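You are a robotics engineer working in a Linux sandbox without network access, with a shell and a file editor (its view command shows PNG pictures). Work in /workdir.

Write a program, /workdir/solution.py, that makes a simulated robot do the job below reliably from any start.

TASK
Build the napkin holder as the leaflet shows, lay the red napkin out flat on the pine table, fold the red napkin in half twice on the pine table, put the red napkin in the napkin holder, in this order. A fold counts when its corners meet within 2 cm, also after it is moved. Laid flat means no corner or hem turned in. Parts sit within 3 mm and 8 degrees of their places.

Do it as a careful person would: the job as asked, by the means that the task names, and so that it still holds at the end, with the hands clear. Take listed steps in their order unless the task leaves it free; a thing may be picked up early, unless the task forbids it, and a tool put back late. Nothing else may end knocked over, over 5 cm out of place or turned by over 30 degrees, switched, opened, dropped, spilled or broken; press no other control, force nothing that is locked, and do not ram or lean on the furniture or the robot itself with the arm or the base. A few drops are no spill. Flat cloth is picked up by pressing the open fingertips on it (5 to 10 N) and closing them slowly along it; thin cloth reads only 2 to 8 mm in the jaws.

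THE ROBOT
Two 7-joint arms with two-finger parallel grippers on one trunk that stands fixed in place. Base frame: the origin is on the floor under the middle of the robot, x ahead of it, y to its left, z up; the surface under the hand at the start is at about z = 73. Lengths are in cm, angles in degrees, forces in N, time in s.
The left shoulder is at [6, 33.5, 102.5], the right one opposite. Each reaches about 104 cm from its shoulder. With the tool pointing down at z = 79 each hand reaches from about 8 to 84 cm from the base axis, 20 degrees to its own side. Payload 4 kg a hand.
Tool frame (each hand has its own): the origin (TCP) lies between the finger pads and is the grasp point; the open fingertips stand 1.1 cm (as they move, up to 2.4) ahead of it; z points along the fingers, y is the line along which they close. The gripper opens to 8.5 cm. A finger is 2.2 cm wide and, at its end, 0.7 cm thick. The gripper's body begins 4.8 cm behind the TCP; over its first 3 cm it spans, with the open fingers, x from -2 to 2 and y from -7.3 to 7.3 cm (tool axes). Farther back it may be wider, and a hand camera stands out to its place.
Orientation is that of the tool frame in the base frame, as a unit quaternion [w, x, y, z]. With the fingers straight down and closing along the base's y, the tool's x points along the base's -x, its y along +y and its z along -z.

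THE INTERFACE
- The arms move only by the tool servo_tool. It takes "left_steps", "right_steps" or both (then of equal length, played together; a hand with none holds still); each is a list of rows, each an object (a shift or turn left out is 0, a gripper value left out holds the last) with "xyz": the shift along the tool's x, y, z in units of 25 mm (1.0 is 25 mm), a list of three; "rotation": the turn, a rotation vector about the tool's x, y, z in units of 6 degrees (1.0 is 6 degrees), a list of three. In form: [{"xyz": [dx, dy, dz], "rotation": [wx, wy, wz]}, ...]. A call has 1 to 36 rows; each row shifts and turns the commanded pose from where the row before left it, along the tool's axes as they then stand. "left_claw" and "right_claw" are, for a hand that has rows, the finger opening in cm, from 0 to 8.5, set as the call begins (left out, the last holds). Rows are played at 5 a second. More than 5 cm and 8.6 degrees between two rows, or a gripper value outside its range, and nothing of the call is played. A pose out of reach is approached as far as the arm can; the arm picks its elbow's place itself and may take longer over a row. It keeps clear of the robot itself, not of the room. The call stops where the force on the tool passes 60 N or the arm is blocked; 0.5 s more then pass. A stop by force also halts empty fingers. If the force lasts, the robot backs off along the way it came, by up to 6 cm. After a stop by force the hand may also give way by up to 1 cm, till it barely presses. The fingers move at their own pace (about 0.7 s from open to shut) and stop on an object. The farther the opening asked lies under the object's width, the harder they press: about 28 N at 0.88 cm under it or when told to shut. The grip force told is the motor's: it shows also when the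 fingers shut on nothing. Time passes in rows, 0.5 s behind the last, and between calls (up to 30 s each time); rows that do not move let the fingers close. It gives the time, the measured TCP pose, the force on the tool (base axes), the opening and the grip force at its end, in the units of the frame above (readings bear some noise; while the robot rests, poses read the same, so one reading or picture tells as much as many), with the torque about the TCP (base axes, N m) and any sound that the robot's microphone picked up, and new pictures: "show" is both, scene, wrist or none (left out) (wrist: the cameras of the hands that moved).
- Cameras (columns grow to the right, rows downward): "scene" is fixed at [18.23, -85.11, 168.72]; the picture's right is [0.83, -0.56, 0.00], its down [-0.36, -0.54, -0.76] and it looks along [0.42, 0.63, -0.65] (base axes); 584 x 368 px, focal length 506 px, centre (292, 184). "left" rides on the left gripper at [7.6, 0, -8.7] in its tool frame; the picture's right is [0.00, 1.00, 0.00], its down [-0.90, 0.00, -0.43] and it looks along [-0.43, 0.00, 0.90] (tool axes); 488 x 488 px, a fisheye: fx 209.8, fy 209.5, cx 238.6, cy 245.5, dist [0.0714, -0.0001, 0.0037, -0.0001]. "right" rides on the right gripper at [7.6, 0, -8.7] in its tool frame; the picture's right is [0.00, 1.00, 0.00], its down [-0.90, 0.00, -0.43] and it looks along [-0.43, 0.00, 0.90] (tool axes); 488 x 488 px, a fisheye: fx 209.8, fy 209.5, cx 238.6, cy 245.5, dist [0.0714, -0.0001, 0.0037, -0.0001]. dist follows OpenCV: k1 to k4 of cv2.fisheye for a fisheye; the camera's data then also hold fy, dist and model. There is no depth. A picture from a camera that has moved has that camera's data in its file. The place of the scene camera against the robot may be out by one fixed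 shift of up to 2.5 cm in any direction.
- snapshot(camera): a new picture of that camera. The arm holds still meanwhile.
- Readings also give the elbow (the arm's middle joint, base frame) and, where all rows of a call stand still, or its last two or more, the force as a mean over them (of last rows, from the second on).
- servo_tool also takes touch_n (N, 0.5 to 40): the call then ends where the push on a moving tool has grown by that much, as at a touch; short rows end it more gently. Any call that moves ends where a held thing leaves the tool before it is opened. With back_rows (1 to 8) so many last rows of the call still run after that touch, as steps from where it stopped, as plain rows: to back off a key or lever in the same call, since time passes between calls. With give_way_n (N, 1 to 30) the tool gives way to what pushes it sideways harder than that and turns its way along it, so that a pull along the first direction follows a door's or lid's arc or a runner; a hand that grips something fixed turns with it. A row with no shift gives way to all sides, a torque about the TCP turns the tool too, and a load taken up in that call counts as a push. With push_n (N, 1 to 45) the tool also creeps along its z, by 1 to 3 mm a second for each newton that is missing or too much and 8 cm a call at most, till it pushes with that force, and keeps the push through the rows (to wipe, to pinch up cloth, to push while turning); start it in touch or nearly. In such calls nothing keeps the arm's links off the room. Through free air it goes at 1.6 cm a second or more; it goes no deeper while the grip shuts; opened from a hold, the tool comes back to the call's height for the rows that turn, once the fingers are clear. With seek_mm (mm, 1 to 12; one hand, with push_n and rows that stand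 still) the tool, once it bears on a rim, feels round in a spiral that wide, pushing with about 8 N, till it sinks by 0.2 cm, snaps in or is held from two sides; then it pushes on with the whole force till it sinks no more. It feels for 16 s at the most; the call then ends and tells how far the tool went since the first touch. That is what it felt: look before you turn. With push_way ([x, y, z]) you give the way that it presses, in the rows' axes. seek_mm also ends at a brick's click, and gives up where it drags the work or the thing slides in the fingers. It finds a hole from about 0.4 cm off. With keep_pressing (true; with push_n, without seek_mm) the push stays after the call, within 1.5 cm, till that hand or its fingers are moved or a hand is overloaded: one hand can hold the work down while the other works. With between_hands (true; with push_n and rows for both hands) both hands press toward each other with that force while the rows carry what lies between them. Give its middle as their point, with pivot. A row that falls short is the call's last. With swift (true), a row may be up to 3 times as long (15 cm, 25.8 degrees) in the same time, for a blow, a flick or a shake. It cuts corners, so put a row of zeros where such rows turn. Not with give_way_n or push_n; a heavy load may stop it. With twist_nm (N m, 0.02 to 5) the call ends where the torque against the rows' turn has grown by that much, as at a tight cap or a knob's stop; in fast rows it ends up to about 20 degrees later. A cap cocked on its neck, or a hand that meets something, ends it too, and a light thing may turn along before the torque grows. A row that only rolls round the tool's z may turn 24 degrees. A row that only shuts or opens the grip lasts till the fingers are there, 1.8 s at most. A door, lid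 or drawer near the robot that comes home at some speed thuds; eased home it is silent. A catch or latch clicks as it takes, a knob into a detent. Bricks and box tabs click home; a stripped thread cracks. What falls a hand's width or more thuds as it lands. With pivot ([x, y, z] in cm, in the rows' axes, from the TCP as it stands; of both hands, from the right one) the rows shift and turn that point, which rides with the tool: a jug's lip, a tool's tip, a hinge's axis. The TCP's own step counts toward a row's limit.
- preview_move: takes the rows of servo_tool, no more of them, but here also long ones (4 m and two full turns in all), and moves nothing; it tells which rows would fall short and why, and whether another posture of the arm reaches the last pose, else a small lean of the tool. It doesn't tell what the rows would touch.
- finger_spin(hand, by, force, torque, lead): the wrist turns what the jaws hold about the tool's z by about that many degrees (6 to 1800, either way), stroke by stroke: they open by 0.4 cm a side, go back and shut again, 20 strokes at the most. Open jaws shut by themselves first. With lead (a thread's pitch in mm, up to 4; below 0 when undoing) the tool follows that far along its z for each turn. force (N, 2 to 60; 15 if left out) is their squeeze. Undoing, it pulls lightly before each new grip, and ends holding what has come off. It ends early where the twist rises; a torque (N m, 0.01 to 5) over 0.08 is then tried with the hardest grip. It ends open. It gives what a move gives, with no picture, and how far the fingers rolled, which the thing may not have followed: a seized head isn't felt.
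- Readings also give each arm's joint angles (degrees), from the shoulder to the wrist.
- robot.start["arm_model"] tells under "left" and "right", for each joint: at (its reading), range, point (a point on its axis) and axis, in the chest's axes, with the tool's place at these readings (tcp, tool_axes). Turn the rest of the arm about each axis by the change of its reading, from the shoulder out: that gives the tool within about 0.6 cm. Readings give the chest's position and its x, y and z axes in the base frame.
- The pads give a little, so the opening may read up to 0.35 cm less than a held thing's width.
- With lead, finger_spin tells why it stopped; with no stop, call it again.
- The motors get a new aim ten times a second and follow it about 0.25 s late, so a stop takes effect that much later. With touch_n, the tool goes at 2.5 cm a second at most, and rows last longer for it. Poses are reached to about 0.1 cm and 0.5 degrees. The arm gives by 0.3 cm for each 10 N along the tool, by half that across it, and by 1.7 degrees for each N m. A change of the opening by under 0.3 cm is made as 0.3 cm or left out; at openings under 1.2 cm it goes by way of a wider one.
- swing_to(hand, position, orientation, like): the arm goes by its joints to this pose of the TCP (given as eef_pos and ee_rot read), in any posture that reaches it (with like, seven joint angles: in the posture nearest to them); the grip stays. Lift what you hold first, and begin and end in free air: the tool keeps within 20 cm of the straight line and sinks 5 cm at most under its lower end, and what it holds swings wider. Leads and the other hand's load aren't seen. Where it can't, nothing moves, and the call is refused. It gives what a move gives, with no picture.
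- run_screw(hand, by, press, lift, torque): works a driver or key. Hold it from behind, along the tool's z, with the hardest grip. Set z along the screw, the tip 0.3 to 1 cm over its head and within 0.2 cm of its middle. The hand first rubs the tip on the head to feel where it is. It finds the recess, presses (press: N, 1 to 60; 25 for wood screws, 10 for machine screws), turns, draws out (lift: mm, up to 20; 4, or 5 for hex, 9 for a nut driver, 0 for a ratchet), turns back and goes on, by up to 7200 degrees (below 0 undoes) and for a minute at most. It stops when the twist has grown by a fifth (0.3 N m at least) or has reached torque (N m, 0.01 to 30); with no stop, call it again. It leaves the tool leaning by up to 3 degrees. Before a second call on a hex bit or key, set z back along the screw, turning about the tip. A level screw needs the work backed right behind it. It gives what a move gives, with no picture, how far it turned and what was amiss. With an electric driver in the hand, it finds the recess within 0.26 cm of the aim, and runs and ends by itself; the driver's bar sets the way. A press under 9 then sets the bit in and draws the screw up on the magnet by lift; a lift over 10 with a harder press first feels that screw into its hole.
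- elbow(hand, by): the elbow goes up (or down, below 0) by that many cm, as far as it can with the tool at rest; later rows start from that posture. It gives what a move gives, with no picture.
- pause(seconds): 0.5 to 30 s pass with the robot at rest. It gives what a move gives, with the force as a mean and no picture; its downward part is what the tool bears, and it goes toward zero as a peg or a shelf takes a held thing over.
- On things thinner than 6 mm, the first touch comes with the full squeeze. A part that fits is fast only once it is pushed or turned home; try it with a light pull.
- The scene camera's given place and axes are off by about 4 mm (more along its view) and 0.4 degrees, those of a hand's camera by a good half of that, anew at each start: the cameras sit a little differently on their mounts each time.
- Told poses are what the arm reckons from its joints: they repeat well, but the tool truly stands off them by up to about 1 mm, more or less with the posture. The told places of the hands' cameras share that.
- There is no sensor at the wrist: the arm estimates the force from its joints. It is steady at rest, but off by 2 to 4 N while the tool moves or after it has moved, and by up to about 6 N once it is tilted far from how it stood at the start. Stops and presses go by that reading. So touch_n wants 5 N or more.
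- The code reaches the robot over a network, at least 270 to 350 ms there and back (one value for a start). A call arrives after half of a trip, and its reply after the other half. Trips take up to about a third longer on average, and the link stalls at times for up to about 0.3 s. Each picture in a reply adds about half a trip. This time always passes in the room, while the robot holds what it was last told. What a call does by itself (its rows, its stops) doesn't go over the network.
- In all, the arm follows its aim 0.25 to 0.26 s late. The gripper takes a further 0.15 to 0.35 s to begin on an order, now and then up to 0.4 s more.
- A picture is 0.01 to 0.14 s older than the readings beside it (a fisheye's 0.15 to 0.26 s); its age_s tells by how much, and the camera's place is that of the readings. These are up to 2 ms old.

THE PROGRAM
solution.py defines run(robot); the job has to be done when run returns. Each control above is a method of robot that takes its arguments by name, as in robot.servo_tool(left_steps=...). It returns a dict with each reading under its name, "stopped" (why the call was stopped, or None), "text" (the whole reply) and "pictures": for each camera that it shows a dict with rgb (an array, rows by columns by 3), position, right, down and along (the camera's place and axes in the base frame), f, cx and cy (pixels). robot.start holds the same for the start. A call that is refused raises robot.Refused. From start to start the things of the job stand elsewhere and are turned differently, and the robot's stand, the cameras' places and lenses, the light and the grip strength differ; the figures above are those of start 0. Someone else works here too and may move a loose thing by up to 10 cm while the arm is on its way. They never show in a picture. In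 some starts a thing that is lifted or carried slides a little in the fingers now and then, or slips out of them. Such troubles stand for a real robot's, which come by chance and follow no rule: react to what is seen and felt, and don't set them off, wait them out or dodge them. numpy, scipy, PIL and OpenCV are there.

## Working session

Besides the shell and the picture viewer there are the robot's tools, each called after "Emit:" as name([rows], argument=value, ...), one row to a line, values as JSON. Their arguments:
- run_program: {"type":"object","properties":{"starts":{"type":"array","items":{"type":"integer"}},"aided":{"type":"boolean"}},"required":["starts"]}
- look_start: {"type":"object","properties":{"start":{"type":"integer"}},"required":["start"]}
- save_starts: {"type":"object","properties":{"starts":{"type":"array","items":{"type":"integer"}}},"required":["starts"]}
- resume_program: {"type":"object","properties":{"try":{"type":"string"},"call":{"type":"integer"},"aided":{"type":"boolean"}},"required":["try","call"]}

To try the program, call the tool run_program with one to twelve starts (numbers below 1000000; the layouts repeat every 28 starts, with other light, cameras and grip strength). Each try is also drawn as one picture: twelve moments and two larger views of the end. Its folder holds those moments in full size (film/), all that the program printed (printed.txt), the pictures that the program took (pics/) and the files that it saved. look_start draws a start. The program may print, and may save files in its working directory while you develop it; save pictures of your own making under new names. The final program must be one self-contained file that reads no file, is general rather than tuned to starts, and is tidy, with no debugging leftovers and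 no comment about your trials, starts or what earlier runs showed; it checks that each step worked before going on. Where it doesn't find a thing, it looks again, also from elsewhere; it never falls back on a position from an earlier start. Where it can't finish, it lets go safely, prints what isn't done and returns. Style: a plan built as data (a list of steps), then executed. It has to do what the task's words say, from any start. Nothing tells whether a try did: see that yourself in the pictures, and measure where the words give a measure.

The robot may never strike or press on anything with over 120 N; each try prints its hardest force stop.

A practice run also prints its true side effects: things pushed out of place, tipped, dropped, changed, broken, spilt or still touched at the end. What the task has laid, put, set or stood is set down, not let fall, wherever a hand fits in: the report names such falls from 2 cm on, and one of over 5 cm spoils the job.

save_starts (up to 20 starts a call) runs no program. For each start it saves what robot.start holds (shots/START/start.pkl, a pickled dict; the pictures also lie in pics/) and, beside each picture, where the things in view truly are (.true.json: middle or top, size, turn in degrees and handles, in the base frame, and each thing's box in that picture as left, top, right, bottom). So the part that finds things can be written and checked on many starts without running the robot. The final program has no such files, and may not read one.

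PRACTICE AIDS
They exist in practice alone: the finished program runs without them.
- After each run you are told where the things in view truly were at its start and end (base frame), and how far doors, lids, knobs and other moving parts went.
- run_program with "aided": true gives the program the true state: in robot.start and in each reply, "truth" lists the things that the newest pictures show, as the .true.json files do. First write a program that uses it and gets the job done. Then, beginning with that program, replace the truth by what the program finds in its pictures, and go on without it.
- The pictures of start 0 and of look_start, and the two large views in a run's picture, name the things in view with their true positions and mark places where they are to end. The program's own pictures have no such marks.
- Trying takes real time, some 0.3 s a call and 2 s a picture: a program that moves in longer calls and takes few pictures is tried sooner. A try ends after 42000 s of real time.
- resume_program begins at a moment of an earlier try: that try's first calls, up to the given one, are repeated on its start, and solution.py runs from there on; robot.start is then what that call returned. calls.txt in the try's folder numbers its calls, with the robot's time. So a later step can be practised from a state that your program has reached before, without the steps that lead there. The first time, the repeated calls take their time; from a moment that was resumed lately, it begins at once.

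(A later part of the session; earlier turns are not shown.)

Emit:
run_program(starts=[2,5,6,7,8,13,16,20,22,25,26,27], aided=true)

```text
start 2: the program ran to its end; ended at 20 s after 5 calls; force stops 0; side effects: none; picture: runs/015_start2/film.png
truly, at the start (base frame, cm): napkin holder middle [66.6, -3.2, 75.0], turned -95.0 degrees; long picket fence middle [68.8, -38.4, 75.1], turned 155.0 degrees; long picket fence middle [72.0, -26.5, 76.3], turned -95.0 degrees; long picket fence middle [62.9, -23.1, 76.3], turned -149.0 degrees; turned green tree middle [76.7, -29.4, 77.4], turned 173.0 degrees; turned green tree middle [58.9, -40.7, 74.3], turned -136.0 degrees; turned green tree middle [54.4, -19.4, 77.4], turned -122.0 degrees; turned green tree middle [54.9, -27.3, 77.4], turned 177.0 degrees; red napkin middle [85.5, 27.2, 74.5], its own corners [[88.8, 30.2, 73.1], [92.7, 23.7, 73.5], [87.0, 14.4, 73.2], [76.0, 36.8, 73.1]], 35% lying open; pine table top [62.4, -24.5, 73.0], turned -95.0 degrees; napkin holder top [66.6, -3.2, 75.8], turned -95.0 degrees; brown project board middle [65.9, -11.4, 73.6], turned -95.0 degrees
truly, at the end (base frame, cm): napkin holder middle [66.6, -3.2, 75.0], turned -95.0 degrees; long picket fence middle [68.8, -38.4, 75.1], turned 155.0 degrees; long picket fence middle [72.0, -26.5, 76.3], turned -95.0 degrees; long picket fence middle [62.9, -23.1, 76.3], turned -149.0 degrees; turned green tree middle [76.7, -29.4, 77.4], turned 173.0 degrees; turned green tree middle [58.9, -40.7, 74.3], turned -136.0 degrees; turned green tree middle [54.4, -19.4, 77.4], turned -122.0 degrees; turned green tree middle [54.9, -27.3, 77.4], turned 177.0 degrees; red napkin middle [85.5, 27.2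, 74.5], its own corners [[88.8, 30.2, 73.1], [92.7, 23.7, 73.5], [87.0, 14.4, 73.2], [76.0, 36.8, 73.1]], 35% lying open; pine table top [62.4, -24.5, 73.0], turned -95.0 degrees; napkin holder top [66.6, -3.2, 75.8], turned -95.0 degrees; brown project board middle [65.9, -11.4, 73.6], turned -95.0 degrees; napkin holder leaflet middle [93.7, -7.2, 86.3], turned -93.0 degrees

start 5: the program ran to its end; ended at 19 s after 5 calls; force stops 0; side effects: none; picture: runs/015_start5/film.png
truly, at the start (base frame, cm): napkin holder middle [62.9, -7.4, 75.0], turned -91.0 degrees; long picket fence middle [70.8, -43.3, 73.6], turned -159.0 degrees; long picket fence middle [57.2, -39.8, 76.0], turned 121.0 degrees; long picket fence middle [64.6, -30.3, 76.3], turned -91.0 degrees; turned green tree middle [74.4, -28.5, 77.4], turned 94.0 degrees; turned green tree middle [56.7, -26.8, 77.4], turned -174.0 degrees; turned green tree middle [45.0, -20.8, 76.2], turned -70.0 degrees; turned green tree middle [40.8, -32.4, 74.3], turned 117.0 degrees; red napkin middle [70.7, 29.2, 74.7], its own corners [[73.6, 33.2, 73.0], [77.6, 27.4, 75.1], [71.3, 16.2, 73.1], [62.1, 37.6, 73.8]], 32% lying open; pine table top [59.4, -28.7, 73.0], turned -91.0 degrees; napkin holder top [62.9, -7.4, 75.8], turned -91.0 degrees; brown project board middle [62.8, -15.7, 73.6], turned -91.0 degrees
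truly, at the end (base frame, cm): napkin holder middle [62.9, -7.4, 75.0], turned -91.0 degrees; long picket fence middle [70.8, -43.3, 73.6], turned -159.0 degrees; long picket fence middle [57.2, -39.8, 76.0], turned 121.0 degrees; long picket fence middle [64.6, -30.3, 76.3], turned -91.0 degrees; turned green tree middle [74.4, -28.5, 77.4], turned 94.0 degrees; turned green tree middle [56.7, -26.8, 77.4], turned -174.0 degrees; turned green tree middle [45.0, -20.8, 76.2], turned -70.0 degrees; turned green tree middle [40.8, -32.4, 74.3], turned 117.0 degrees; red napkin middle [70.7, 29.2, 74.7], its own corners [[73.6, 33.2, 73.0], [77.6, 27.4, 75.1], [71.3, 16.2, 73.1], [62.1, 37.6, 73.8]], 32% lying open; pine table top [59.4, -28.7, 73.0], turned -91.0 degrees; napkin holder top [62.9, -7.4, 75.8], turned -91.0 degrees; brown project board middle [62.8, -15.7, 73.6], turned -91.0 degrees; napkin holder leaflet middle [89.2, -16.2, 86.3], turned -91.0 degrees

start 6: the program ran to its end; ended at 20 s after 5 calls; force stops 0; side effects: none; picture: runs/015_start6/film.png
truly, at the start (base frame, cm): napkin holder middle [68.2, -8.9, 75.0], turned -92.0 degrees; long picket fence middle [79.2, -29.3, 76.3], turned -56.0 degrees; long picket fence middle [65.0, -44.3, 75.7], turned -97.0 degrees; long picket fence middle [69.6, -31.8, 76.3], turned -92.0 degrees; turned green tree middle [60.5, -30.4, 77.4], turned -48.0 degrees; turned green tree middle [75.8, -37.3, 77.4], turned -90.0 degrees; turned green tree middle [46.4, -35.3, 76.2], turned -122.0 degrees; turned green tree middle [47.7, -27.6, 76.2], turned -96.0 degrees; red napkin middle [81.7, 31.3, 74.7], its own corners [[85.7, 34.0, 73.3], [87.1, 25.3, 73.1], [81.1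, 24.4, 73.1], [73.5, 44.4, 73.2]], 33% lying open; pine table top [64.5, -30.1, 73.0], turned -92.0 degrees; napkin holder top [68.2, -8.9, 75.8], turned -92.0 degrees; brown project board middle [68.0, -17.2, 73.6], turned -92.0 degrees; green t-shirt middle [76.1, -67.4, 76.3], its own corners (two of the hem, then the upper outer ends) [[69.5, -67.8, 73.1], [74.4, -67.5, 73.1], [79.2, -77.5, 73.1], [70.9, -59.9, 73.1]], the middle of its top edge [83.9, -68.9, 73.2], 19% lying open
truly, at the end (base frame, cm): napkin holder middle [68.2, -8.9, 75.0], turned -92.0 degrees; long picket fence middle [79.2, -29.3, 76.3], turned -56.0 degrees; long picket fence middle [65.0, -44.3, 75.7], turned -97.0 degrees; long picket fence middle [69.6, -31.8, 76.3], turned -92.0 degrees; turned green tree middle [60.5, -30.4, 77.4], turned -48.0 degrees; turned green tree middle [75.8, -37.3, 77.4], turned -90.0 degrees; turned green tree middle [46.4, -35.3, 76.2], turned -122.0 degrees; turned green tree middle [47.7, -27.6, 76.2], turned -96.0 degrees; red napkin middle [81.7, 31.3, 74.7], its own corners [[85.7, 34.0, 73.3], [87.1, 25.3, 73.1], [81.1, 24.4, 73.1], [73.5, 44.4, 73.2]], 33% lying open; pine table top [64.5, -30.1, 73.0], turned -92.0 degrees; napkin holder top [68.2, -8.9, 75.8], turned -92.0 degrees; brown project board middle [68.0, -17.2, 73.6], turned -92.0 degrees; napkin holder leaflet middle [94.6, -19.1, 86.3], turned -91.0 degrees

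start 7: the program ran to its end; ended at 20 s after 5 calls; force stops 0; side effects: none; picture: runs/015_start7/film.png
truly, at the start (base frame, cm): napkin holder middle [65.4, -14.5, 75.0], turned -97.0 degrees; long picket fence middle [58.1, -49.6, 73.6], turned 20.0 degrees; long picket fence middle [67.6, -40.7, 76.3], turned 112.0 degrees; long picket fence middle [74.4, -41.9, 76.3], turned 63.0 degrees; turned green tree middle [61.0, -34.4, 77.4], turned -56.0 degrees; turned green tree middle [59.7, -40.2, 77.4], turned -69.0 degrees; turned green tree middle [54.5, -34.1, 77.4], turned -164.0 degrees; turned green tree middle [47.8, -22.8, 76.2], turned -117.0 degrees; red napkin middle [76.7, 23.4, 74.6], its own corners [[79.9, 24.8, 73.1], [81.3, 17.2, 73.1], [73.6, 13.2, 73.1], [72.3, 35.4, 73.1]], 31% lying open; pine table top [60.5, -33.8, 73.0], turned -96.0 degrees; napkin holder top [65.4, -14.5, 75.8], turned -97.0 degrees; brown project board middle [64.5, -22.7, 73.6], turned -97.0 degrees
truly, at the end (base frame, cm): napkin holder middle [65.4, -14.5, 75.0], turned -97.0 degrees; long picket fence middle [58.1, -49.6, 73.6], turned 20.0 degrees; long picket fence middle [67.6, -40.7, 76.3], turned 112.0 degrees; long picket fence middle [74.4, -41.9, 76.3], turned 63.0 degrees; turned green tree middle [61.0, -34.4, 77.4], turned -56.0 degrees; turned green tree middle [59.7, -40.2, 77.4], turned -69.0 degrees; turned green tree middle [54.5, -34.1, 77.4], turned -164.0 degrees; turned green tree middle [47.8, -22.8, 76.2], turned -117.0 degrees; red napkin middle [76.7, 23.4, 74.6], its own corners [[79.9, 24.8, 73.1], [81.3, 17.2, 73.1], [73.6, 13.2, 73.1], [72.3, 35.4, 73.1]], 31% lying open; pine table top [60.5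, -33.8, 73.0], turned -96.0 degrees; napkin holder top [65.4, -14.5, 75.8], turned -97.0 degrees; brown project board middle [64.5, -22.7, 73.6], turned -97.0 degrees; napkin holder leaflet middle [90.6, -27.5, 86.3], turned -97.0 degrees; carton leaflet middle [77.7, 71.3, 86.3], turned -96.0 degrees

start 8: the program ran to its end; ended at 20 s after 5 calls; force stops 0; side effects: none; picture: runs/015_start8/film.png
truly, at the start (base frame, cm): napkin holder middle [66.1, -6.8, 75.0], turned -89.0 degrees; long picket fence middle [76.5, -41.9, 73.6], turned 163.0 degrees; long picket fence middle [63.2, -43.1, 75.1], turned -17.0 degrees; long picket fence middle [66.4, -27.4, 76.3], turned -113.0 degrees; turned green tree middle [74.7, -31.6, 77.4], turned 13.0 degrees; turned green tree middle [60.3, -33.5, 77.4], turned 37.0 degrees; turned green tree middle [45.5, -32.0, 76.2], turned 172.0 degrees; turned green tree middle [54.9, -24.3, 77.4], turned -127.0 degrees; red napkin middle [71.9, 26.6, 74.7], its own corners [[75.7, 28.3, 73.0], [77.5, 20.5, 73.1], [70.6, 19.1, 73.0], [63.1, 38.8, 73.1]], 35% lying open; pine table top [63.5, -28.2, 73.0], turned -89.0 degrees; napkin holder top [66.1, -6.8, 75.8], turned -89.0 degrees; brown project board middle [66.3, -15.1, 73.6], turned -89.0 degrees
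truly, at the end (base frame, cm): napkin holder middle [66.1, -6.8, 75.0], turned -89.0 degrees; long picket fence middle [76.5, -41.9, 73.6], turned 163.0 degrees; long picket fence middle [63.2, -43.1, 75.1], turned -17.0 degrees; long picket fence middle [66.4, -27.4, 76.3], turned -113.0 degrees; turned green tree middle [74.7, -31.6, 77.4], turned 13.0 degrees; turned green tree middle [60.3, -33.5, 77.4], turned 37.0 degrees; turned green tree middle [45.5, -32.0, 76.2], turned 172.0 degrees; turned green tree middle [54.9, -24.3, 77.4], turned -127.0 degrees; red napkin middle [71.9, 26.6, 74.7], its own corners [[75.7, 28.3, 73.0], [77.5, 20.5, 73.1], [70.6, 19.1, 73.0], [63.1, 38.8, 73.1]], 35% lying open; pine table top [63.5, -28.2, 73.0], turned -89.0 degrees; napkin holder top [66.1, -6.8, 75.8], turned -89.0 degrees; brown project board middle [66.3, -15.1, 73.6], turned -89.0 degrees; napkin holder leaflet middle [92.8, -14.5, 86.3], turned -89.0 degrees

start 13: the program ran to its end; ended at 21 s after 5 calls; force stops 0; side effects: none; picture: runs/015_start13/film.png
truly, at the start (base frame, cm): napkin holder middle [68.1, 1.0, 75.0], turned -86.0 degrees; long picket fence middle [82.3, -20.7, 76.3], turned -86.0 degrees; long picket fence middle [77.1, -21.1, 76.3], turned -86.0 degrees; long picket fence middle [74.5, -25.5, 76.3], turned 94.0 degrees; turned green tree middle [65.5, -20.2, 77.4], turned -90.0 degrees; turned green tree middle [67.0, -34.7, 76.2], turned 32.0 degrees; turned green tree middle [49.7, -24.0, 76.2], turned 84.0 degrees; turned green tree middle [55.5, -24.8, 77.4], turned -120.0 degrees; red napkin middle [73.9, 31.5, 74.4], its own corners [[77.2, 34.8, 73.1], [81.8, 27.8, 73.8], [73.1, 17.2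, 73.2], [64.8, 41.3, 73.1]], 36% lying open; pine table top [66.6, -20.4, 73.0], turned -86.0 degrees; napkin holder top [68.1, 1.0, 75.8], turned -86.0 degrees; brown project board middle [68.7, -7.2, 73.6], turned -86.0 degrees
truly, at the end (base frame, cm): napkin holder middle [68.1, 1.0, 75.0], turned -86.0 degrees; long picket fence middle [82.3, -20.7, 76.3], turned -86.0 degrees; long picket fence middle [77.1, -21.1, 76.3], turned -86.0 degrees; long picket fence middle [74.5, -25.5, 76.3], turned 94.0 degrees; turned green tree middle [65.5, -20.2, 77.4], turned -90.0 degrees; turned green tree middle [67.0, -34.7, 76.2], turned 32.0 degrees; turned green tree middle [49.7, -24.0, 76.2], turned 84.0 degrees; turned green tree middle [55.5, -24.8, 77.4], turned -120.0 degrees; red napkin middle [73.9, 31.5, 74.4], its own corners [[77.2, 34.8, 73.1], [81.8, 27.8, 73.8], [73.1, 17.2, 73.2], [64.8, 41.3, 73.1]], 36% lying open; pine table top [66.6, -20.4, 73.0], turned -86.0 degrees; napkin holder top [68.1, 1.0, 75.8], turned -86.0 degrees; brown project board middle [68.7, -7.2, 73.6], turned -86.0 degrees; napkin holder leaflet middle [95.1, -5.2, 86.3], turned -86.0 degrees

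start 16: the program ran to its end; ended at 19 s after 5 calls; force stops 0; side effects: none; picture: runs/015_start16/film.png
truly, at the start (base frame, cm): napkin holder middle [66.6, 1.3, 75.0], turned -89.0 degrees; long picket fence middle [77.0, -26.6, 76.3], turned -31.0 degrees; long picket fence middle [73.6, -33.0, 75.1], turned 177.0 degrees; long picket fence middle [65.3, -24.2, 76.3], turned -149.0 degrees; turned green tree middle [77.3, -16.3, 77.4], turned -168.0 degrees; turned green tree middle [61.9, -30.7, 76.2], turned -18.0 degrees; turned green tree middle [46.9, -13.2, 76.2], turned 78.0 degrees; turned green tree middle [55.5, -25.6, 77.4], turned -89.0 degrees; red napkin middle [70.4, 36.3, 74.7], its own corners [[74.1, 39.3, 73.1], [79.2, 33.1, 73.1], [69.5, 28.7, 73.1], [64.9, 47.7, 73.1]], 32% lying open; pine table top [63.8, -20.0, 73.0], turned -89.0 degrees; napkin holder top [66.6, 1.3, 75.8], turned -89.0 degrees; brown project board middle [66.8, -7.0, 73.6], turned -89.0 degrees
truly, at the end (base frame, cm): napkin holder middle [66.6, 1.3, 75.0], turned -89.0 degrees; long picket fence middle [77.0, -26.6, 76.3], turned -31.0 degrees; long picket fence middle [73.6, -33.0, 75.1], turned 177.0 degrees; long picket fence middle [65.3, -24.2, 76.3], turned -149.0 degrees; turned green tree middle [77.3, -16.3, 77.4], turned -168.0 degrees; turned green tree middle [61.9, -30.7, 76.2], turned -18.0 degrees; turned green tree middle [46.9, -13.2, 76.2], turned 78.0 degrees; turned green tree middle [55.5, -25.6, 77.4], turned -89.0 degrees; red napkin middle [70.4, 36.3, 74.7], its own corners [[74.1, 39.3, 73.1], [79.2, 33.1, 73.1], [69.5, 28.7, 73.1], [64.9, 47.7, 73.1]], 32% lying open; pine table top [63.8, -20.0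, 73.0], turned -89.0 degrees; napkin holder top [66.6, 1.3, 75.8], turned -89.0 degrees; brown project board middle [66.8, -7.0, 73.6], turned -89.0 degrees; napkin holder leaflet middle [93.2, -6.6, 86.3], turned -89.0 degrees

start 20: the program ran to its end; ended at 21 s after 5 calls; force stops 0; side effects: none; picture: runs/015_start20/film.png
truly, at the start (base frame, cm): napkin holder middle [70.7, -9.8, 75.0], turned -85.0 degrees; long picket fence middle [86.6, -38.8, 76.3], turned 105.0 degrees; long picket fence middle [67.6, -37.8, 76.3], turned -160.0 degrees; long picket fence middle [76.3, -38.6, 76.3], turned 77.0 degrees; turned green tree middle [71.8, -29.2, 77.4], turned 150.0 degrees; turned green tree middle [70.3, -46.4, 76.2], turned 39.0 degrees; turned green tree middle [58.2, -28.2, 77.4], turned -66.0 degrees; turned green tree middle [55.6, -37.8, 76.2], turned 157.0 degrees; red napkin middle [76.3, 32.7, 74.6], its own corners [[79.4, 35.7, 73.1], [82.3, 28.3, 73.9], [74.1, 24.1, 73.1], [70.4, 44.3, 73.1]], 32% lying open; pine table top [69.5, -31.3, 73.0], turned -85.0 degrees; napkin holder top [70.7, -9.8, 75.8], turned -85.0 degrees
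truly, at the end (base frame, cm): napkin holder middle [70.7, -9.8, 75.0], turned -85.0 degrees; long picket fence middle [86.6, -38.8, 76.3], turned 105.0 degrees; long picket fence middle [67.6, -37.8, 76.3], turned -160.0 degrees; long picket fence middle [76.3, -38.6, 76.3], turned 77.0 degrees; turned green tree middle [71.8, -29.2, 77.4], turned 150.0 degrees; turned green tree middle [70.3, -46.4, 76.2], turned 39.0 degrees; turned green tree middle [58.2, -28.2, 77.4], turned -66.0 degrees; turned green tree middle [55.6, -37.8, 76.2], turned 157.0 degrees; red napkin middle [76.3, 32.7, 74.6], its own corners [[79.4, 35.7, 73.1], [82.3, 28.3, 73.9], [74.1, 24.1, 73.1], [70.4, 44.3, 73.1]], 32% lying open; pine table top [69.5, -31.3, 73.0], turned -85.0 degrees; napkin holder top [70.7, -9.8, 75.8], turned -85.0 degrees; brown project board middle [71.5, -18.1, 73.6], turned -85.0 degrees; napkin holder leaflet middle [97.8, -15.7, 86.3], turned -85.0 degrees

start 22: the program ran to its end; ended at 21 s after 5 calls; force stops 0; side effects: none; picture: runs/015_start22/film.png
truly, at the start (base frame, cm): napkin holder middle [72.1, -11.5, 75.0], turned -94.0 degrees; long picket fence middle [66.9, -38.8, 76.3], turned 118.0 degrees; long picket fence middle [78.9, -30.6, 76.3], turned -1.0 degrees; long picket fence middle [76.9, -46.9, 73.6], turned 162.0 degrees; turned green tree middle [73.8, -35.1, 77.4], turned -111.0 degrees; turned green tree middle [66.1, -46.8, 76.2], turned 56.0 degrees; turned green tree middle [54.0, -23.2, 76.2], turned 72.0 degrees; turned green tree middle [50.8, -31.0, 76.2], turned -42.0 degrees; red napkin middle [88.5, 22.4, 74.4], its own corners [[91.2, 25.4, 73.0], [95.7, 18.2, 73.4], [91.0,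 9.9, 73.3], [78.3, 32.1, 73.2]], 34% lying open; pine table top [67.3, -32.5, 73.0], turned -94.0 degrees; napkin holder top [72.1, -11.5, 75.8], turned -94.0 degrees; brown project board middle [71.4, -19.8, 73.6], turned -94.0 degrees
truly, at the end (base frame, cm): napkin holder middle [72.1, -11.5, 75.0], turned -94.0 degrees; long picket fence middle [66.9, -38.8, 76.3], turned 118.0 degrees; long picket fence middle [78.9, -30.6, 76.3], turned -1.0 degrees; long picket fence middle [76.9, -46.9, 73.6], turned 162.0 degrees; turned green tree middle [73.8, -35.1, 77.4], turned -111.0 degrees; turned green tree middle [66.1, -46.8, 76.2], turned 56.0 degrees; turned green tree middle [54.0, -23.2, 76.2], turned 72.0 degrees; turned green tree middle [50.8, -31.0, 76.2], turned -42.0 degrees; red napkin middle [88.5, 22.4, 74.4], its own corners [[91.2, 25.4, 73.0], [95.7, 18.2, 73.4], [91.0, 9.9, 73.3], [78.3, 32.1, 73.2]], 34% lying open; pine table top [67.3, -32.5, 73.0], turned -94.0 degrees; napkin holder top [72.1, -11.5, 75.8], turned -94.0 degrees; brown project board middle [71.4, -19.8, 73.6], turned -94.0 degrees; napkin holder leaflet middle [97.8, -21.8, 86.3], turned -94.0 degrees

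start 25: the program ran to its end; ended at 21 s after 5 calls; force stops 0; side effects: none; picture: runs/015_start25/film.png
truly, at the start (base frame, cm): napkin holder middle [63.3, -0.6, 75.0], turned -87.0 degrees; long picket fence middle [73.6, -23.9, 76.3], turned 28.0 degrees; long picket fence middle [60.3, -22.9, 76.3], turned 100.0 degrees; long picket fence middle [66.5, -23.2, 76.3], turned -87.0 degrees; turned green tree middle [70.1, -38.4, 74.3], turned -170.0 degrees; turned green tree middle [61.2, -36.3, 76.2], turned 165.0 degrees; turned green tree middle [54.5, -19.2, 77.4], turned -30.0 degrees; turned green tree middle [45.9, -25.3, 76.2], turned 12.0 degrees; red napkin middle [67.9, 32.5, 74.5], its own corners [[70.3, 36.4, 73.1], [75.3, 29.3, 73.4], [72.6, 20.1, 73.1], [56.8, 39.3, 73.1]], 34% lying open; pine table top [61.2, -22.0, 73.0], turned -87.0 degrees; napkin holder top [63.3, -0.6, 75.8], turned -87.0 degrees; brown project board middle [63.7, -8.8, 73.6], turned -87.0 degrees
truly, at the end (base frame, cm): napkin holder middle [63.3, -0.6, 75.0], turned -87.0 degrees; long picket fence middle [73.6, -23.9, 76.3], turned 28.0 degrees; long picket fence middle [60.3, -22.9, 76.3], turned 100.0 degrees; long picket fence middle [66.5, -23.2, 76.3], turned -87.0 degrees; turned green tree middle [70.1, -38.4, 74.3], turned -170.0 degrees; turned green tree middle [61.2, -36.3, 76.2], turned 165.0 degrees; turned green tree middle [54.5, -19.2, 77.4], turned -30.0 degrees; turned green tree middle [45.9, -25.3, 76.2], turned 12.0 degrees; red napkin middle [67.9, 32.5, 74.5], its own corners [[70.3, 36.4, 73.1], [75.3, 29.3, 73.4], [72.6, 20.1, 73.1], [56.8, 39.3, 73.1]], 34% lying open; pine table top [61.2, -22.0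, 73.0], turned -87.0 degrees; napkin holder top [63.3, -0.6, 75.8], turned -87.0 degrees; brown project board middle [63.7, -8.8, 73.6], turned -87.0 degrees; napkin holder leaflet middle [91.2, -16.5, 86.3], turned -88.0 degrees

start 26: the program ran to its end; ended at 20 s after 5 calls; force stops 0; side effects: none; picture: runs/015_start26/film.png
truly, at the start (base frame, cm): napkin holder middle [65.0, -3.8, 75.0], turned -90.0 degrees; long picket fence middle [70.1, -39.1, 75.7], turned -67.0 degrees; long picket fence middle [72.2, -26.6, 76.3], turned -90.0 degrees; long picket fence middle [67.0, -26.6, 76.3], turned -90.0 degrees; turned green tree middle [61.9, -41.6, 74.3], turned 1.0 degrees; turned green tree middle [58.5, -29.8, 77.4], turned 117.0 degrees; turned green tree middle [52.7, -24.8, 77.4], turned -2.0 degrees; turned green tree middle [44.1, -28.3, 76.2], turned 159.0 degrees; red napkin middle [69.8, 32.1, 74.9], its own corners [[73.8, 34.3, 73.1], [74.3, 23.9, 76.5], [67.7, 21.4, 73.1], [61.7, 42.5, 73.2]], 35% lying open; pine table top [61.8, -25.0, 73.0], turned -90.0 degrees; napkin holder top [65.0, -3.8, 75.8], turned -90.0 degrees; brown project board middle [65.0, -12.1, 73.6], turned -90.0 degrees
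truly, at the end (base frame, cm): napkin holder middle [65.0, -3.8, 75.0], turned -90.0 degrees; long picket fence middle [70.1, -39.1, 75.7], turned -67.0 degrees; long picket fence middle [72.2, -26.6, 76.3], turned -90.0 degrees; long picket fence middle [67.0, -26.6, 76.3], turned -90.0 degrees; turned green tree middle [61.9, -41.6, 74.3], turned 1.0 degrees; turned green tree middle [58.5, -29.8, 77.4], turned 117.0 degrees; turned green tree middle [52.7, -24.8, 77.4], turned -2.0 degrees; turned green tree middle [44.1, -28.3, 76.2], turned 159.0 degrees; red napkin middle [69.8, 32.1, 74.9], its own corners [[73.8, 34.3, 73.1], [74.3, 23.9, 76.5], [67.7, 21.4, 73.1], [61.7, 42.5, 73.2]], 35% lying open; pine table top [61.8, -25.0, 73.0], turned -90.0 degrees; napkin holder top [65.0, -3.8, 75.8], turned -90.0 degrees; brown project board middle [65.0, -12.1, 73.6], turned -90.0 degrees; napkin holder leaflet middle [91.5, -12.2, 86.3], turned -90.0 degrees

start 27: the program ran to its end; ended at 20 s after 5 calls; force stops 0; side effects: none; picture: runs/015_start27/film.png
truly, at the start (base frame, cm): napkin holder middle [67.0, -9.9, 75.0], turned -92.0 degrees; long picket fence middle [75.7, -27.8, 76.3], turned -12.0 degrees; long picket fence middle [65.8, -33.9, 76.3], turned -178.0 degrees; long picket fence middle [76.1, -43.5, 75.8], turned -39.0 degrees; turned green tree middle [61.0, -39.6, 77.4], turned -33.0 degrees; turned green tree middle [67.1, -44.0, 76.2], turned 18.0 degrees; turned green tree middle [49.7, -27.4, 76.2], turned 81.0 degrees; turned green tree middle [49.7, -35.4, 76.2], turned 8.0 degrees; red napkin middle [72.0, 29.5, 74.4], its own corners [[76.4, 33.6, 73.1], [79.7, 25.1, 73.4], [70.3, 23.3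, 73.1], [62.7, 39.7, 73.2]], 36% lying open; pine table top [63.2, -31.1, 73.0], turned -92.0 degrees; napkin holder top [67.0, -9.9, 75.8], turned -92.0 degrees; brown project board middle [66.7, -18.2, 73.6], turned -92.0 degrees; green t-shirt middle [74.7, -68.4, 76.3], its own corners (two of the hem, then the upper outer ends) [[68.1, -68.8, 73.1], [73.0, -68.5, 73.1], [77.7, -78.5, 73.1], [69.5, -60.9, 73.1]], the middle of its top edge [82.5, -70.0, 73.2], 19% lying open
truly, at the end (base frame, cm): napkin holder middle [67.0, -9.9, 75.0], turned -92.0 degrees; long picket fence middle [75.7, -27.8, 76.3], turned -12.0 degrees; long picket fence middle [65.8, -33.9, 76.3], turned -178.0 degrees; long picket fence middle [76.1, -43.5, 75.8], turned -39.0 degrees; turned green tree middle [61.0, -39.6, 77.4], turned -33.0 degrees; turned green tree middle [67.1, -44.0, 76.2], turned 18.0 degrees; turned green tree middle [49.7, -27.4, 76.2], turned 81.0 degrees; turned green tree middle [49.7, -35.4, 76.2], turned 8.0 degrees; red napkin middle [72.0, 29.5, 74.4], its own corners [[76.4, 33.6, 73.1], [79.7, 25.1, 73.4], [70.3, 23.3, 73.1], [62.7, 39.7, 73.2]], 36% lying open; pine table top [63.2, -31.1, 73.0], turned -92.0 degrees; napkin holder top [67.0, -9.9, 75.8], turned -92.0 degrees; brown project board middle [66.7, -18.2, 73.6], turned -92.0 degrees; napkin holder leaflet middle [93.6, -21.8, 86.3], turned -92.0 degrees
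```

```bash
cd /workdir; ls; ls src dev runs | head -80; cat src/a_base.py src/b_rig.py src/c_view.py
```

```text
dev
montage.py
pics
runs
shots
solution.py
src
start0
tab.py
v
dev:
__pycache__
cl.py
dv.py
scn.sh
show.py
tops.sh
xl.py

runs:
003_start26
004_start0
005_start0
006_start0
007_start0
007_start1
007_start2
008_start0
009_start0
010_start0
011_start0
012_start0
013_start0
014_start0
015_start13
015_start16
015_start2
015_start20
015_start22
015_start25
015_start26
015_start27
015_start5
015_start6
015_start7
015_start8

src:
a_base.py
b_rig.py
c_view.py
"""Builds the napkin holder, lays the red napkin flat, folds it twice and puts it in the holder.

Lengths are in cm and angles in degrees; places are in the robot's base frame.
"""
import itertools
from dataclasses import dataclass, field

import cv2
import numpy as np
from scipy import ndimage, optimize
from scipy.spatial.transform import Rotation

TABLE_Z = 73.0
HANDS = ("left", "right")
OTHER = {"left": "right", "right": "left"}
SHOULDER = {"left": np.array([6.0, 33.5, 102.5]), "right": np.array([6.0, -33.5, 102.5])}
WRIST_TO_TCP = 31.0
WRIST_REACH = 72.0
UP = np.array([0.0, 0.0, 1.0])
DOWN = np.diag([-1.0, 1.0, -1.0])


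class Trouble(Exception):
    """A step can't be finished."""


# ---------------------------------------------------------------- geometry

def unit(v):
    v = np.asarray(v, float)
    return v / max(np.linalg.norm(v), 1e-9)


def norm(v):
    return float(np.linalg.norm(v))


def heading(v):
    return float(np.degrees(np.arctan2(v[1], v[0])))


def toward(angle):
    """The level unit vector with that heading."""
    return np.array([np.cos(np.radians(angle)), np.sin(np.radians(angle)), 0.0])


def wrap(angle, period=360.0):
    return (angle + period / 2) % period - period / 2


def at(xy, z):
    return np.array([xy[0], xy[1], z], float)


def turn(axis, angle):
    return Rotation.from_rotvec(unit(axis) * np.radians(angle)).as_matrix()


def rotation(vector):
    """The rotation matrix of a rotation vector in degrees."""
    return Rotation.from_rotvec(np.radians(vector)).as_matrix()


def rotation_vector(R):
    return np.degrees(Rotation.from_matrix(R).as_rotvec())


def attitude(yaw, lean=0.0, lean_heading=0.0):
    """Tool axes: fingers down, camera toward `yaw`, then the fingers swung out toward `lean_heading`."""
    return turn(toward(lean_heading - 90), lean) @ turn(UP, yaw + 180) @ DOWN


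def split_attitude(R):
    """The yaw and the lean (a level rotation vector) that `attitude` would build R from."""
    axis = np.cross(-UP, R[:, 2])
    lean = unit(axis) * np.degrees(np.arctan2(norm(axis), -R[2, 2]))
    return heading((rotation(-lean) @ R)[:, 0]), lean


def wrist_of(p, R):
    return np.asarray(p) - WRIST_TO_TCP * R[:, 2]


def stretch(hand, p, R):
    """How far the wrist is from the shoulder at this tool pose."""
    return norm(wrist_of(p, R) - SHOULDER[hand])


def bearing(hand, p):
    return heading(np.asarray(p)[:2] - SHOULDER[hand][:2])


def lean_to_reach(hand, p, yaw, lean_heading, least=0.0, reach=WRIST_REACH - 2):
    """The attitude with the least lean toward that heading with which the hand reaches p, or None."""
    for lean in np.arange(least, 66.0, 1.0):
        R = attitude(yaw, lean, lean_heading)
        if stretch(hand, p, R) <= reach:
            return R
    return None


# ---------------------------------------------------------------- the arms

class Rig:
    """Absolute moves and pictures on top of the robot's relative rows."""

    def __init__(self, robot):
        self.robot = robot
        self.reading = robot.start
        self.mounts = {hand: np.zeros(6) for hand in HANDS}

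    def call(self, control, **arguments):
        reply = getattr(self.robot, control)(**arguments)
        if "left_eef_pos" in reply:
            self.reading = reply
        return reply

    def pose(self, hand):
        w, x, y, z = self.reading[hand + "_ee_rot"]
        return np.array(self.reading[hand + "_eef_pos"], float), Rotation.from_quat([x, y, z, w]).as_matrix()

    def place(self, hand):
        return self.pose(hand)[0]

    def opening(self, hand):
        return self.reading[hand + "_width"]

    def force(self, hand):
        return np.array(self.reading[hand + "_contact_force"], float)

    def joints(self, hand):
        return np.array(self.reading[hand + "_joint angles"], float)

    def _wound_yaw(self, hand):
        """The present yaw, with the whole turns that keep the last joint's stop out of any yaw change."""
        p, R = self.pose(hand)
        roll = self.joints(hand)[6] * (-1 if hand == "left" else 1)
        guess = bearing(hand, wrist_of(p, R)) + roll
        return guess + wrap(split_attitude(R)[0] - guess)

    def paths(self, ways, step, swivel):
        """Row-by-row poses through each hand's waypoints; the hands pass their waypoints together."""
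        keys = {}
        for hand, way in ways.items():
            p, R = self.pose(hand)
            keys[hand] = [np.r_[p, self._wound_yaw(hand), split_attitude(R)[1]]]
            for p, goal in way:
                R = R if goal is None else goal
                yaw, lean = split_attitude(R)
                last, middle = keys[hand][-1][3], bearing(hand, wrist_of(p, R))
                near = abs(wrap(yaw - last)) < 40
                keys[hand].append(np.r_[p, last + wrap(yaw - last) if near else middle + wrap(yaw - middle), lean])
        poses = {hand: [self.pose(hand)] for hand in ways}
        for k in range(len(next(iter(ways.values())))):
            legs = {hand: keys[hand][k + 1] - keys[hand][k] for hand in ways}
            count = int(max(max(norm(d[:3]) / step, (abs(d[3]) + norm(d[4:])) / swivel) for d in legs.values())) + 1
            for hand, i in itertools.product(ways, range(1, count + 1)):
                key = keys[hand][k] + legs[hand] * i / count
                poses[hand].append((key[:3], rotation(key[4:]) @ attitude(key[3])))
        return poses

    @staticmethod
    def rows(poses):
        return [{"xyz": (R0.T @ (p1 - p0) / 2.5).tolist(), "rotation": (rotation_vector(R0.T @ R1) / 6).tolist()}
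                for (p0, R0), (p1, R1) in zip(poses, poses[1:])]

    def follow(self, ways, step=4.0, swivel=8.0, claws=None, **options):
        """Moves the hands through their waypoints (place, attitude or None); tells why it stopped, if it did."""
        rows = {hand: self.rows(poses) for hand, poses in self.paths(ways, step, swivel).items()}
        claws = {hand + "_claw": float(width) for hand, width in (claws or {}).items()}
        for first in range(0, len(next(iter(rows.values()))), 36):
            steps = {hand + "_steps": part[first:first + 36] for hand, part in rows.items()}
            stopped = self.call("servo_tool", **steps, **claws, **options)["stopped"]
            if stopped:
                return stopped
        return None

    def move(self, hand, p, R=None, claw=None, **options):
        return self.follow({hand: [(np.asarray(p, float), R)]}, claws=None if claw is None else {hand: claw}, **options)

    def shift(self, hand, by, **options):
        return self.move(hand, self.place(hand) + by, **options)

    def stay(self, hands, count=1, claw=None, **options):
        """Rows that stand still, for the fingers to move or the tool to press."""
        for hand in hands:
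            options[hand + "_steps"] = [{"xyz": [0, 0, 0]}] * count
            if claw is not None:
                options[hand + "_claw"] = float(claw)
        return self.call("servo_tool", **options)["stopped"]


# ---------------------------------------------------------------- pictures

class View:
    """A hand camera's picture. `mount` corrects the camera's told place (cm) and axes (degrees)."""

    def __init__(self, picture, mount=np.zeros(6)):
        self.picture = picture
        self.rgb = np.asarray(picture["rgb"], np.float32)
        self.focal = np.array([picture["f"], picture["fy"]])
        self.centre = np.array([picture["cx"], picture["cy"]])
        self.distortion = np.asarray(picture["dist"], float)
        self.set_mount(mount)

    def set_mount(self, mount):
        told = np.column_stack([self.picture[key] for key in ("right", "down", "along")])
        left, _, right = np.linalg.svd(told)
        self.origin = np.asarray(self.picture["position"], float) + told @ mount[:3]
        self.axes = left @ right @ rotation(mount[3:])

    def project(self, points):
        local = (np.asarray(points, float) - self.origin) @ self.axes
        radius = np.maximum(np.hypot(local[..., 0], local[..., 1]), 1e-9)
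        angle = np.arctan2(radius, local[..., 2])
        bent = angle * np.polyval(np.r_[self.distortion[::-1], 1.0], angle * angle)
        return local[..., :2] * (bent / radius)[..., None] * self.focal + self.centre

    def rays(self, pixels):
        flat = (np.asarray(pixels, float) - self.centre) / self.focal
        bent = np.maximum(np.hypot(flat[..., 0], flat[..., 1]), 1e-9)
        angle = bent
        for _ in range(8):
            angle = bent / np.polyval(np.r_[self.distortion[::-1], 1.0], angle * angle)
        local = np.concatenate([flat * (np.sin(angle) / bent)[..., None], np.cos(angle)[..., None]], -1)
        return local @ self.axes.T

    def on_level(self, pixels, z):
        rays = self.rays(pixels)
        return self.origin + rays * ((z - self.origin[2]) / np.minimum(rays[..., 2], -1e-3))[..., None]

    def sample(self, image, points):
        """The image's values where these points are seen."""
        pixels = self.project(points).astype(np.float32)
        flat = pixels.reshape(-1, 2)
        padded = np.resize(flat, (-(-len(flat) // 1024), 1024, 2))
        values = cv2.remap(image, padded, None, cv2.INTER_LINEAR)
        return values.reshape(-1, *image.shape[2:])[:len(flat)].reshape(pixels.shape[:-1] + image.shape[2:])


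class Grid:
    """Square cells on a level plane; rows run along x, columns along y."""

    def __init__(self, middle, half_size, cell):
        self.cell = cell
        self.corner = np.asarray(middle, float)[:2] - half_size
        self.shape = (int(2 * half_size / cell) + 1,) * 2

    def points(self, z):
        xy = self.xy(np.stack(np.indices(self.shape), -1))
        return np.concatenate([xy, np.full(self.shape + (1,), z)], -1)

    def xy(self, cells):
        return self.corner + np.asarray(cells, float) * self.cell

    def cells(self, xy):
        return (np.asarray(xy, float)[..., :2] - self.corner) / self.cell
```

```bash
cd /workdir; cat dev/dv.py dev/cl.py dev/show.py; cat solution.py; cat montage.py
```

```text
# development helpers: loads the sources, logs every call to log.txt
import glob, time, pickle
for _f in sorted(glob.glob('/workdir/src/*.py')): exec(compile(open(_f).read(),_f,'exec'))
class Spy:
    def __init__(s,robot):
        s._r=robot; s.start=robot.start; s.Refused=robot.Refused; s.truth=robot.start.get('truth'); s.n=0; s.t0=time.time(); s.f=open('log.txt','w')
    def say(s,*a): print(*a,file=s.f,flush=True)
    def things(s,name): return [t for t in s.truth or [] if name in t['name']]
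    def nap(s): return s.things('red napkin')[0]
    def corners(s): return np.array(s.nap()['own_corners'])
    def __getattr__(s,name):
        def f(**kw):
            r=getattr(s._r,name)(**kw); s.n+=1
            if r.get('truth'):
                names={t['name'] for t in r['truth']}
                s.truth=r['truth']+[t for t in s.truth or [] if t['name'] not in names]
            hs=[h for h in HANDS if h+'_steps' in kw or kw.get('hand')==h]
            o={k:(len(v) if k.endswith('steps') else np.round(v,2).tolist() if not isinstance(v,(str,bool)) else v) for k,v in kw.items()}
            if 'clock' in r:
                s.say(s.n,name[:5],o,'t',r['clock'],'real',round(time.time()-s.t0),(r['stopped'] or '')[:90],*[f"| {h[0]} {r[h+'_eef_pos']} w {r[h+'_width']} g {r[h+'_grip_force']} F {r[h+'_contact_force']} j {np.round(r[h+'_joint angles']).astype(int).tolist()}" for h in hs],*['## '+l[:200] for l in r['text'].split('\n') if not l.startswith(('clock','left_','right_','chest','left joints allow','right joints allow','stopped in row'))])
            else: s.say(s.n,name,o,r['text'][:200])
            if r['pictures']:
                s.last=r['pictures']
                pickle.dump((r['pictures'],r.get('truth')),open(f'pic_{s.n:03d}.pkl','wb'))
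            return r
        return f
def shot(spy,cam='scene',tag=''):
    r=spy.snapshot(camera=cam)
    if spy.things('red napkin'):
        c=spy.corners(); d=lambda a,b:round(norm(c[a]-c[b]),1)
        print(spy.n,tag,c.tolist(),spy.nap()['lies_open'],'top',spy.nap()['top_z'],'sides',d(0,1),d(1,2),d(2,3),d(3,0),'diag',d(0,2),d(1,3))
    return r['pictures'][cam]
exec(open('/workdir/dev/dv.py').read())
def pinch(rig,h,g,R,w=3.5,F=7,steps=(0,),z0=73.0):
    z=R[:,2]; lean=np.arccos(min(1,-z[2]))
    tip=at(g,z0+1.1*np.sin(lean))
    p=tip-z*2.25
    rig.move(h,p+[0,0,7],R,claw=w)
    rig.move(h,p+[0,0,0.8],R,step=2)
    rig.stay([h],5,push_n=F,push_way=(R.T@-UP).tolist())
    a=rig.place(h)
    for s in steps: rig.stay([h],4,push_n=F,claw=s,push_way=(R.T@-UP).tolist())
    print('pinch',h,'off',np.round(a-p,2),np.round(rig.place(h)-p,2),'w',rig.opening(h))
    rig.shift(h,[0,0,1.5],step=1)
def radial(h,p,least=0):
    b=bearing(h,p); return lean_to_reach(h,p,b,b,least)
def top(pic,mid,half=24,cell=0.1,z=73.1):
    v=View(pic); return v.sample(v.rgb,Grid(mid,half,cell).points(z)).astype(np.uint8)[::-1,::-1,::-1].copy()
def look(spy,rig,tag,mid=(55,31)):
    rig.follow({'left':[([mid[0]-9,mid[1],100],attitude(0,20))],'right':[([45,-15,100],attitude(20,10))]},claws={'left':8.5})
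    cv2.imwrite(f'top_{spy.n+1:03d}.png',top(shot(spy,'left',tag),mid))
# show.py RUN|last cols scale n1 n2 ... : montage of the pictures of those calls
import sys,glob,pickle,cv2,numpy as np
sys.path.insert(0,'/workdir'); from montage import montage
run=sorted(glob.glob('/workdir/runs/*'+(sys.argv[1] if sys.argv[1]!='last' else '')+'*'))[-1]
cols=int(sys.argv[2]); sc=float(sys.argv[3]); ims=[]
fs=sorted(glob.glob(run+'/pic_*.pkl'))
want=sys.argv[4:]
for f in fs:
    n=int(f[-7:-4])
    if want and not any((int(w.split('-')[0])<=n<=int(w.split('-')[-1])) for w in want): continue
    for c,p in pickle.load(open(f,'rb'))[0].items():
        i=cv2.resize(p['rgb'][...,::-1],None,fx=sc,fy=sc,interpolation=cv2.INTER_AREA if sc<1 else cv2.INTER_CUBIC); cv2.putText(i,f'{n} {c}',(3,14),0,0.5,(0,255,255),1); ims.append(i)
cv2.imwrite('/workdir/v/a.png',montage(ims,cols)); print(run,len(ims))
exec(open('/workdir/dev/cl.py').read())
def run(robot):
    spy=Spy(robot); rig=Rig(spy)
    rig.follow({'left':[([68,30,96],attitude(0,10))],'right':[([54,-22,98],attitude(0,0))]},show='wrist')
    h=np.array(spy.things('napkin holder')[0]['centre'])
    rig.move('right',at(h+[-6,-24,0],88),attitude(0,5),show='wrist')
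    rig.move('right',at(h+[-4,-21,0],88),attitude(-90,5,0),show='wrist')
    rig.move('right',at(h+[-3,3,0],88),attitude(-70,15,20),show='wrist')
    rig.move('right',at(h+[-3,-6,0],88),attitude(110,10,20),show='wrist')
import sys, cv2, numpy as np
def montage(ims, cols):
    h=max(i.shape[0] for i in ims); w=max(i.shape[1] for i in ims)
    rows=(len(ims)+cols-1)//cols
    M=np.zeros((rows*h,cols*w,3),np.uint8)
    for k,i in enumerate(ims):
        if i.ndim==2: i=np.dstack([i]*3)
        M[(k//cols)*h:(k//cols)*h+i.shape[0],(k%cols)*w:(k%cols)*w+i.shape[1]]=i
    return M
if __name__=='__main__':
    out=sys.argv[1]; cols=int(sys.argv[2])
    ims=[]
    for f in sys.argv[3:]:
        i=cv2.imread(f); cv2.putText(i,f[-30:],(3,12),0,0.45,(0,255,255),1); ims.append(i)
    cv2.imwrite(out,montage(ims,cols))
```

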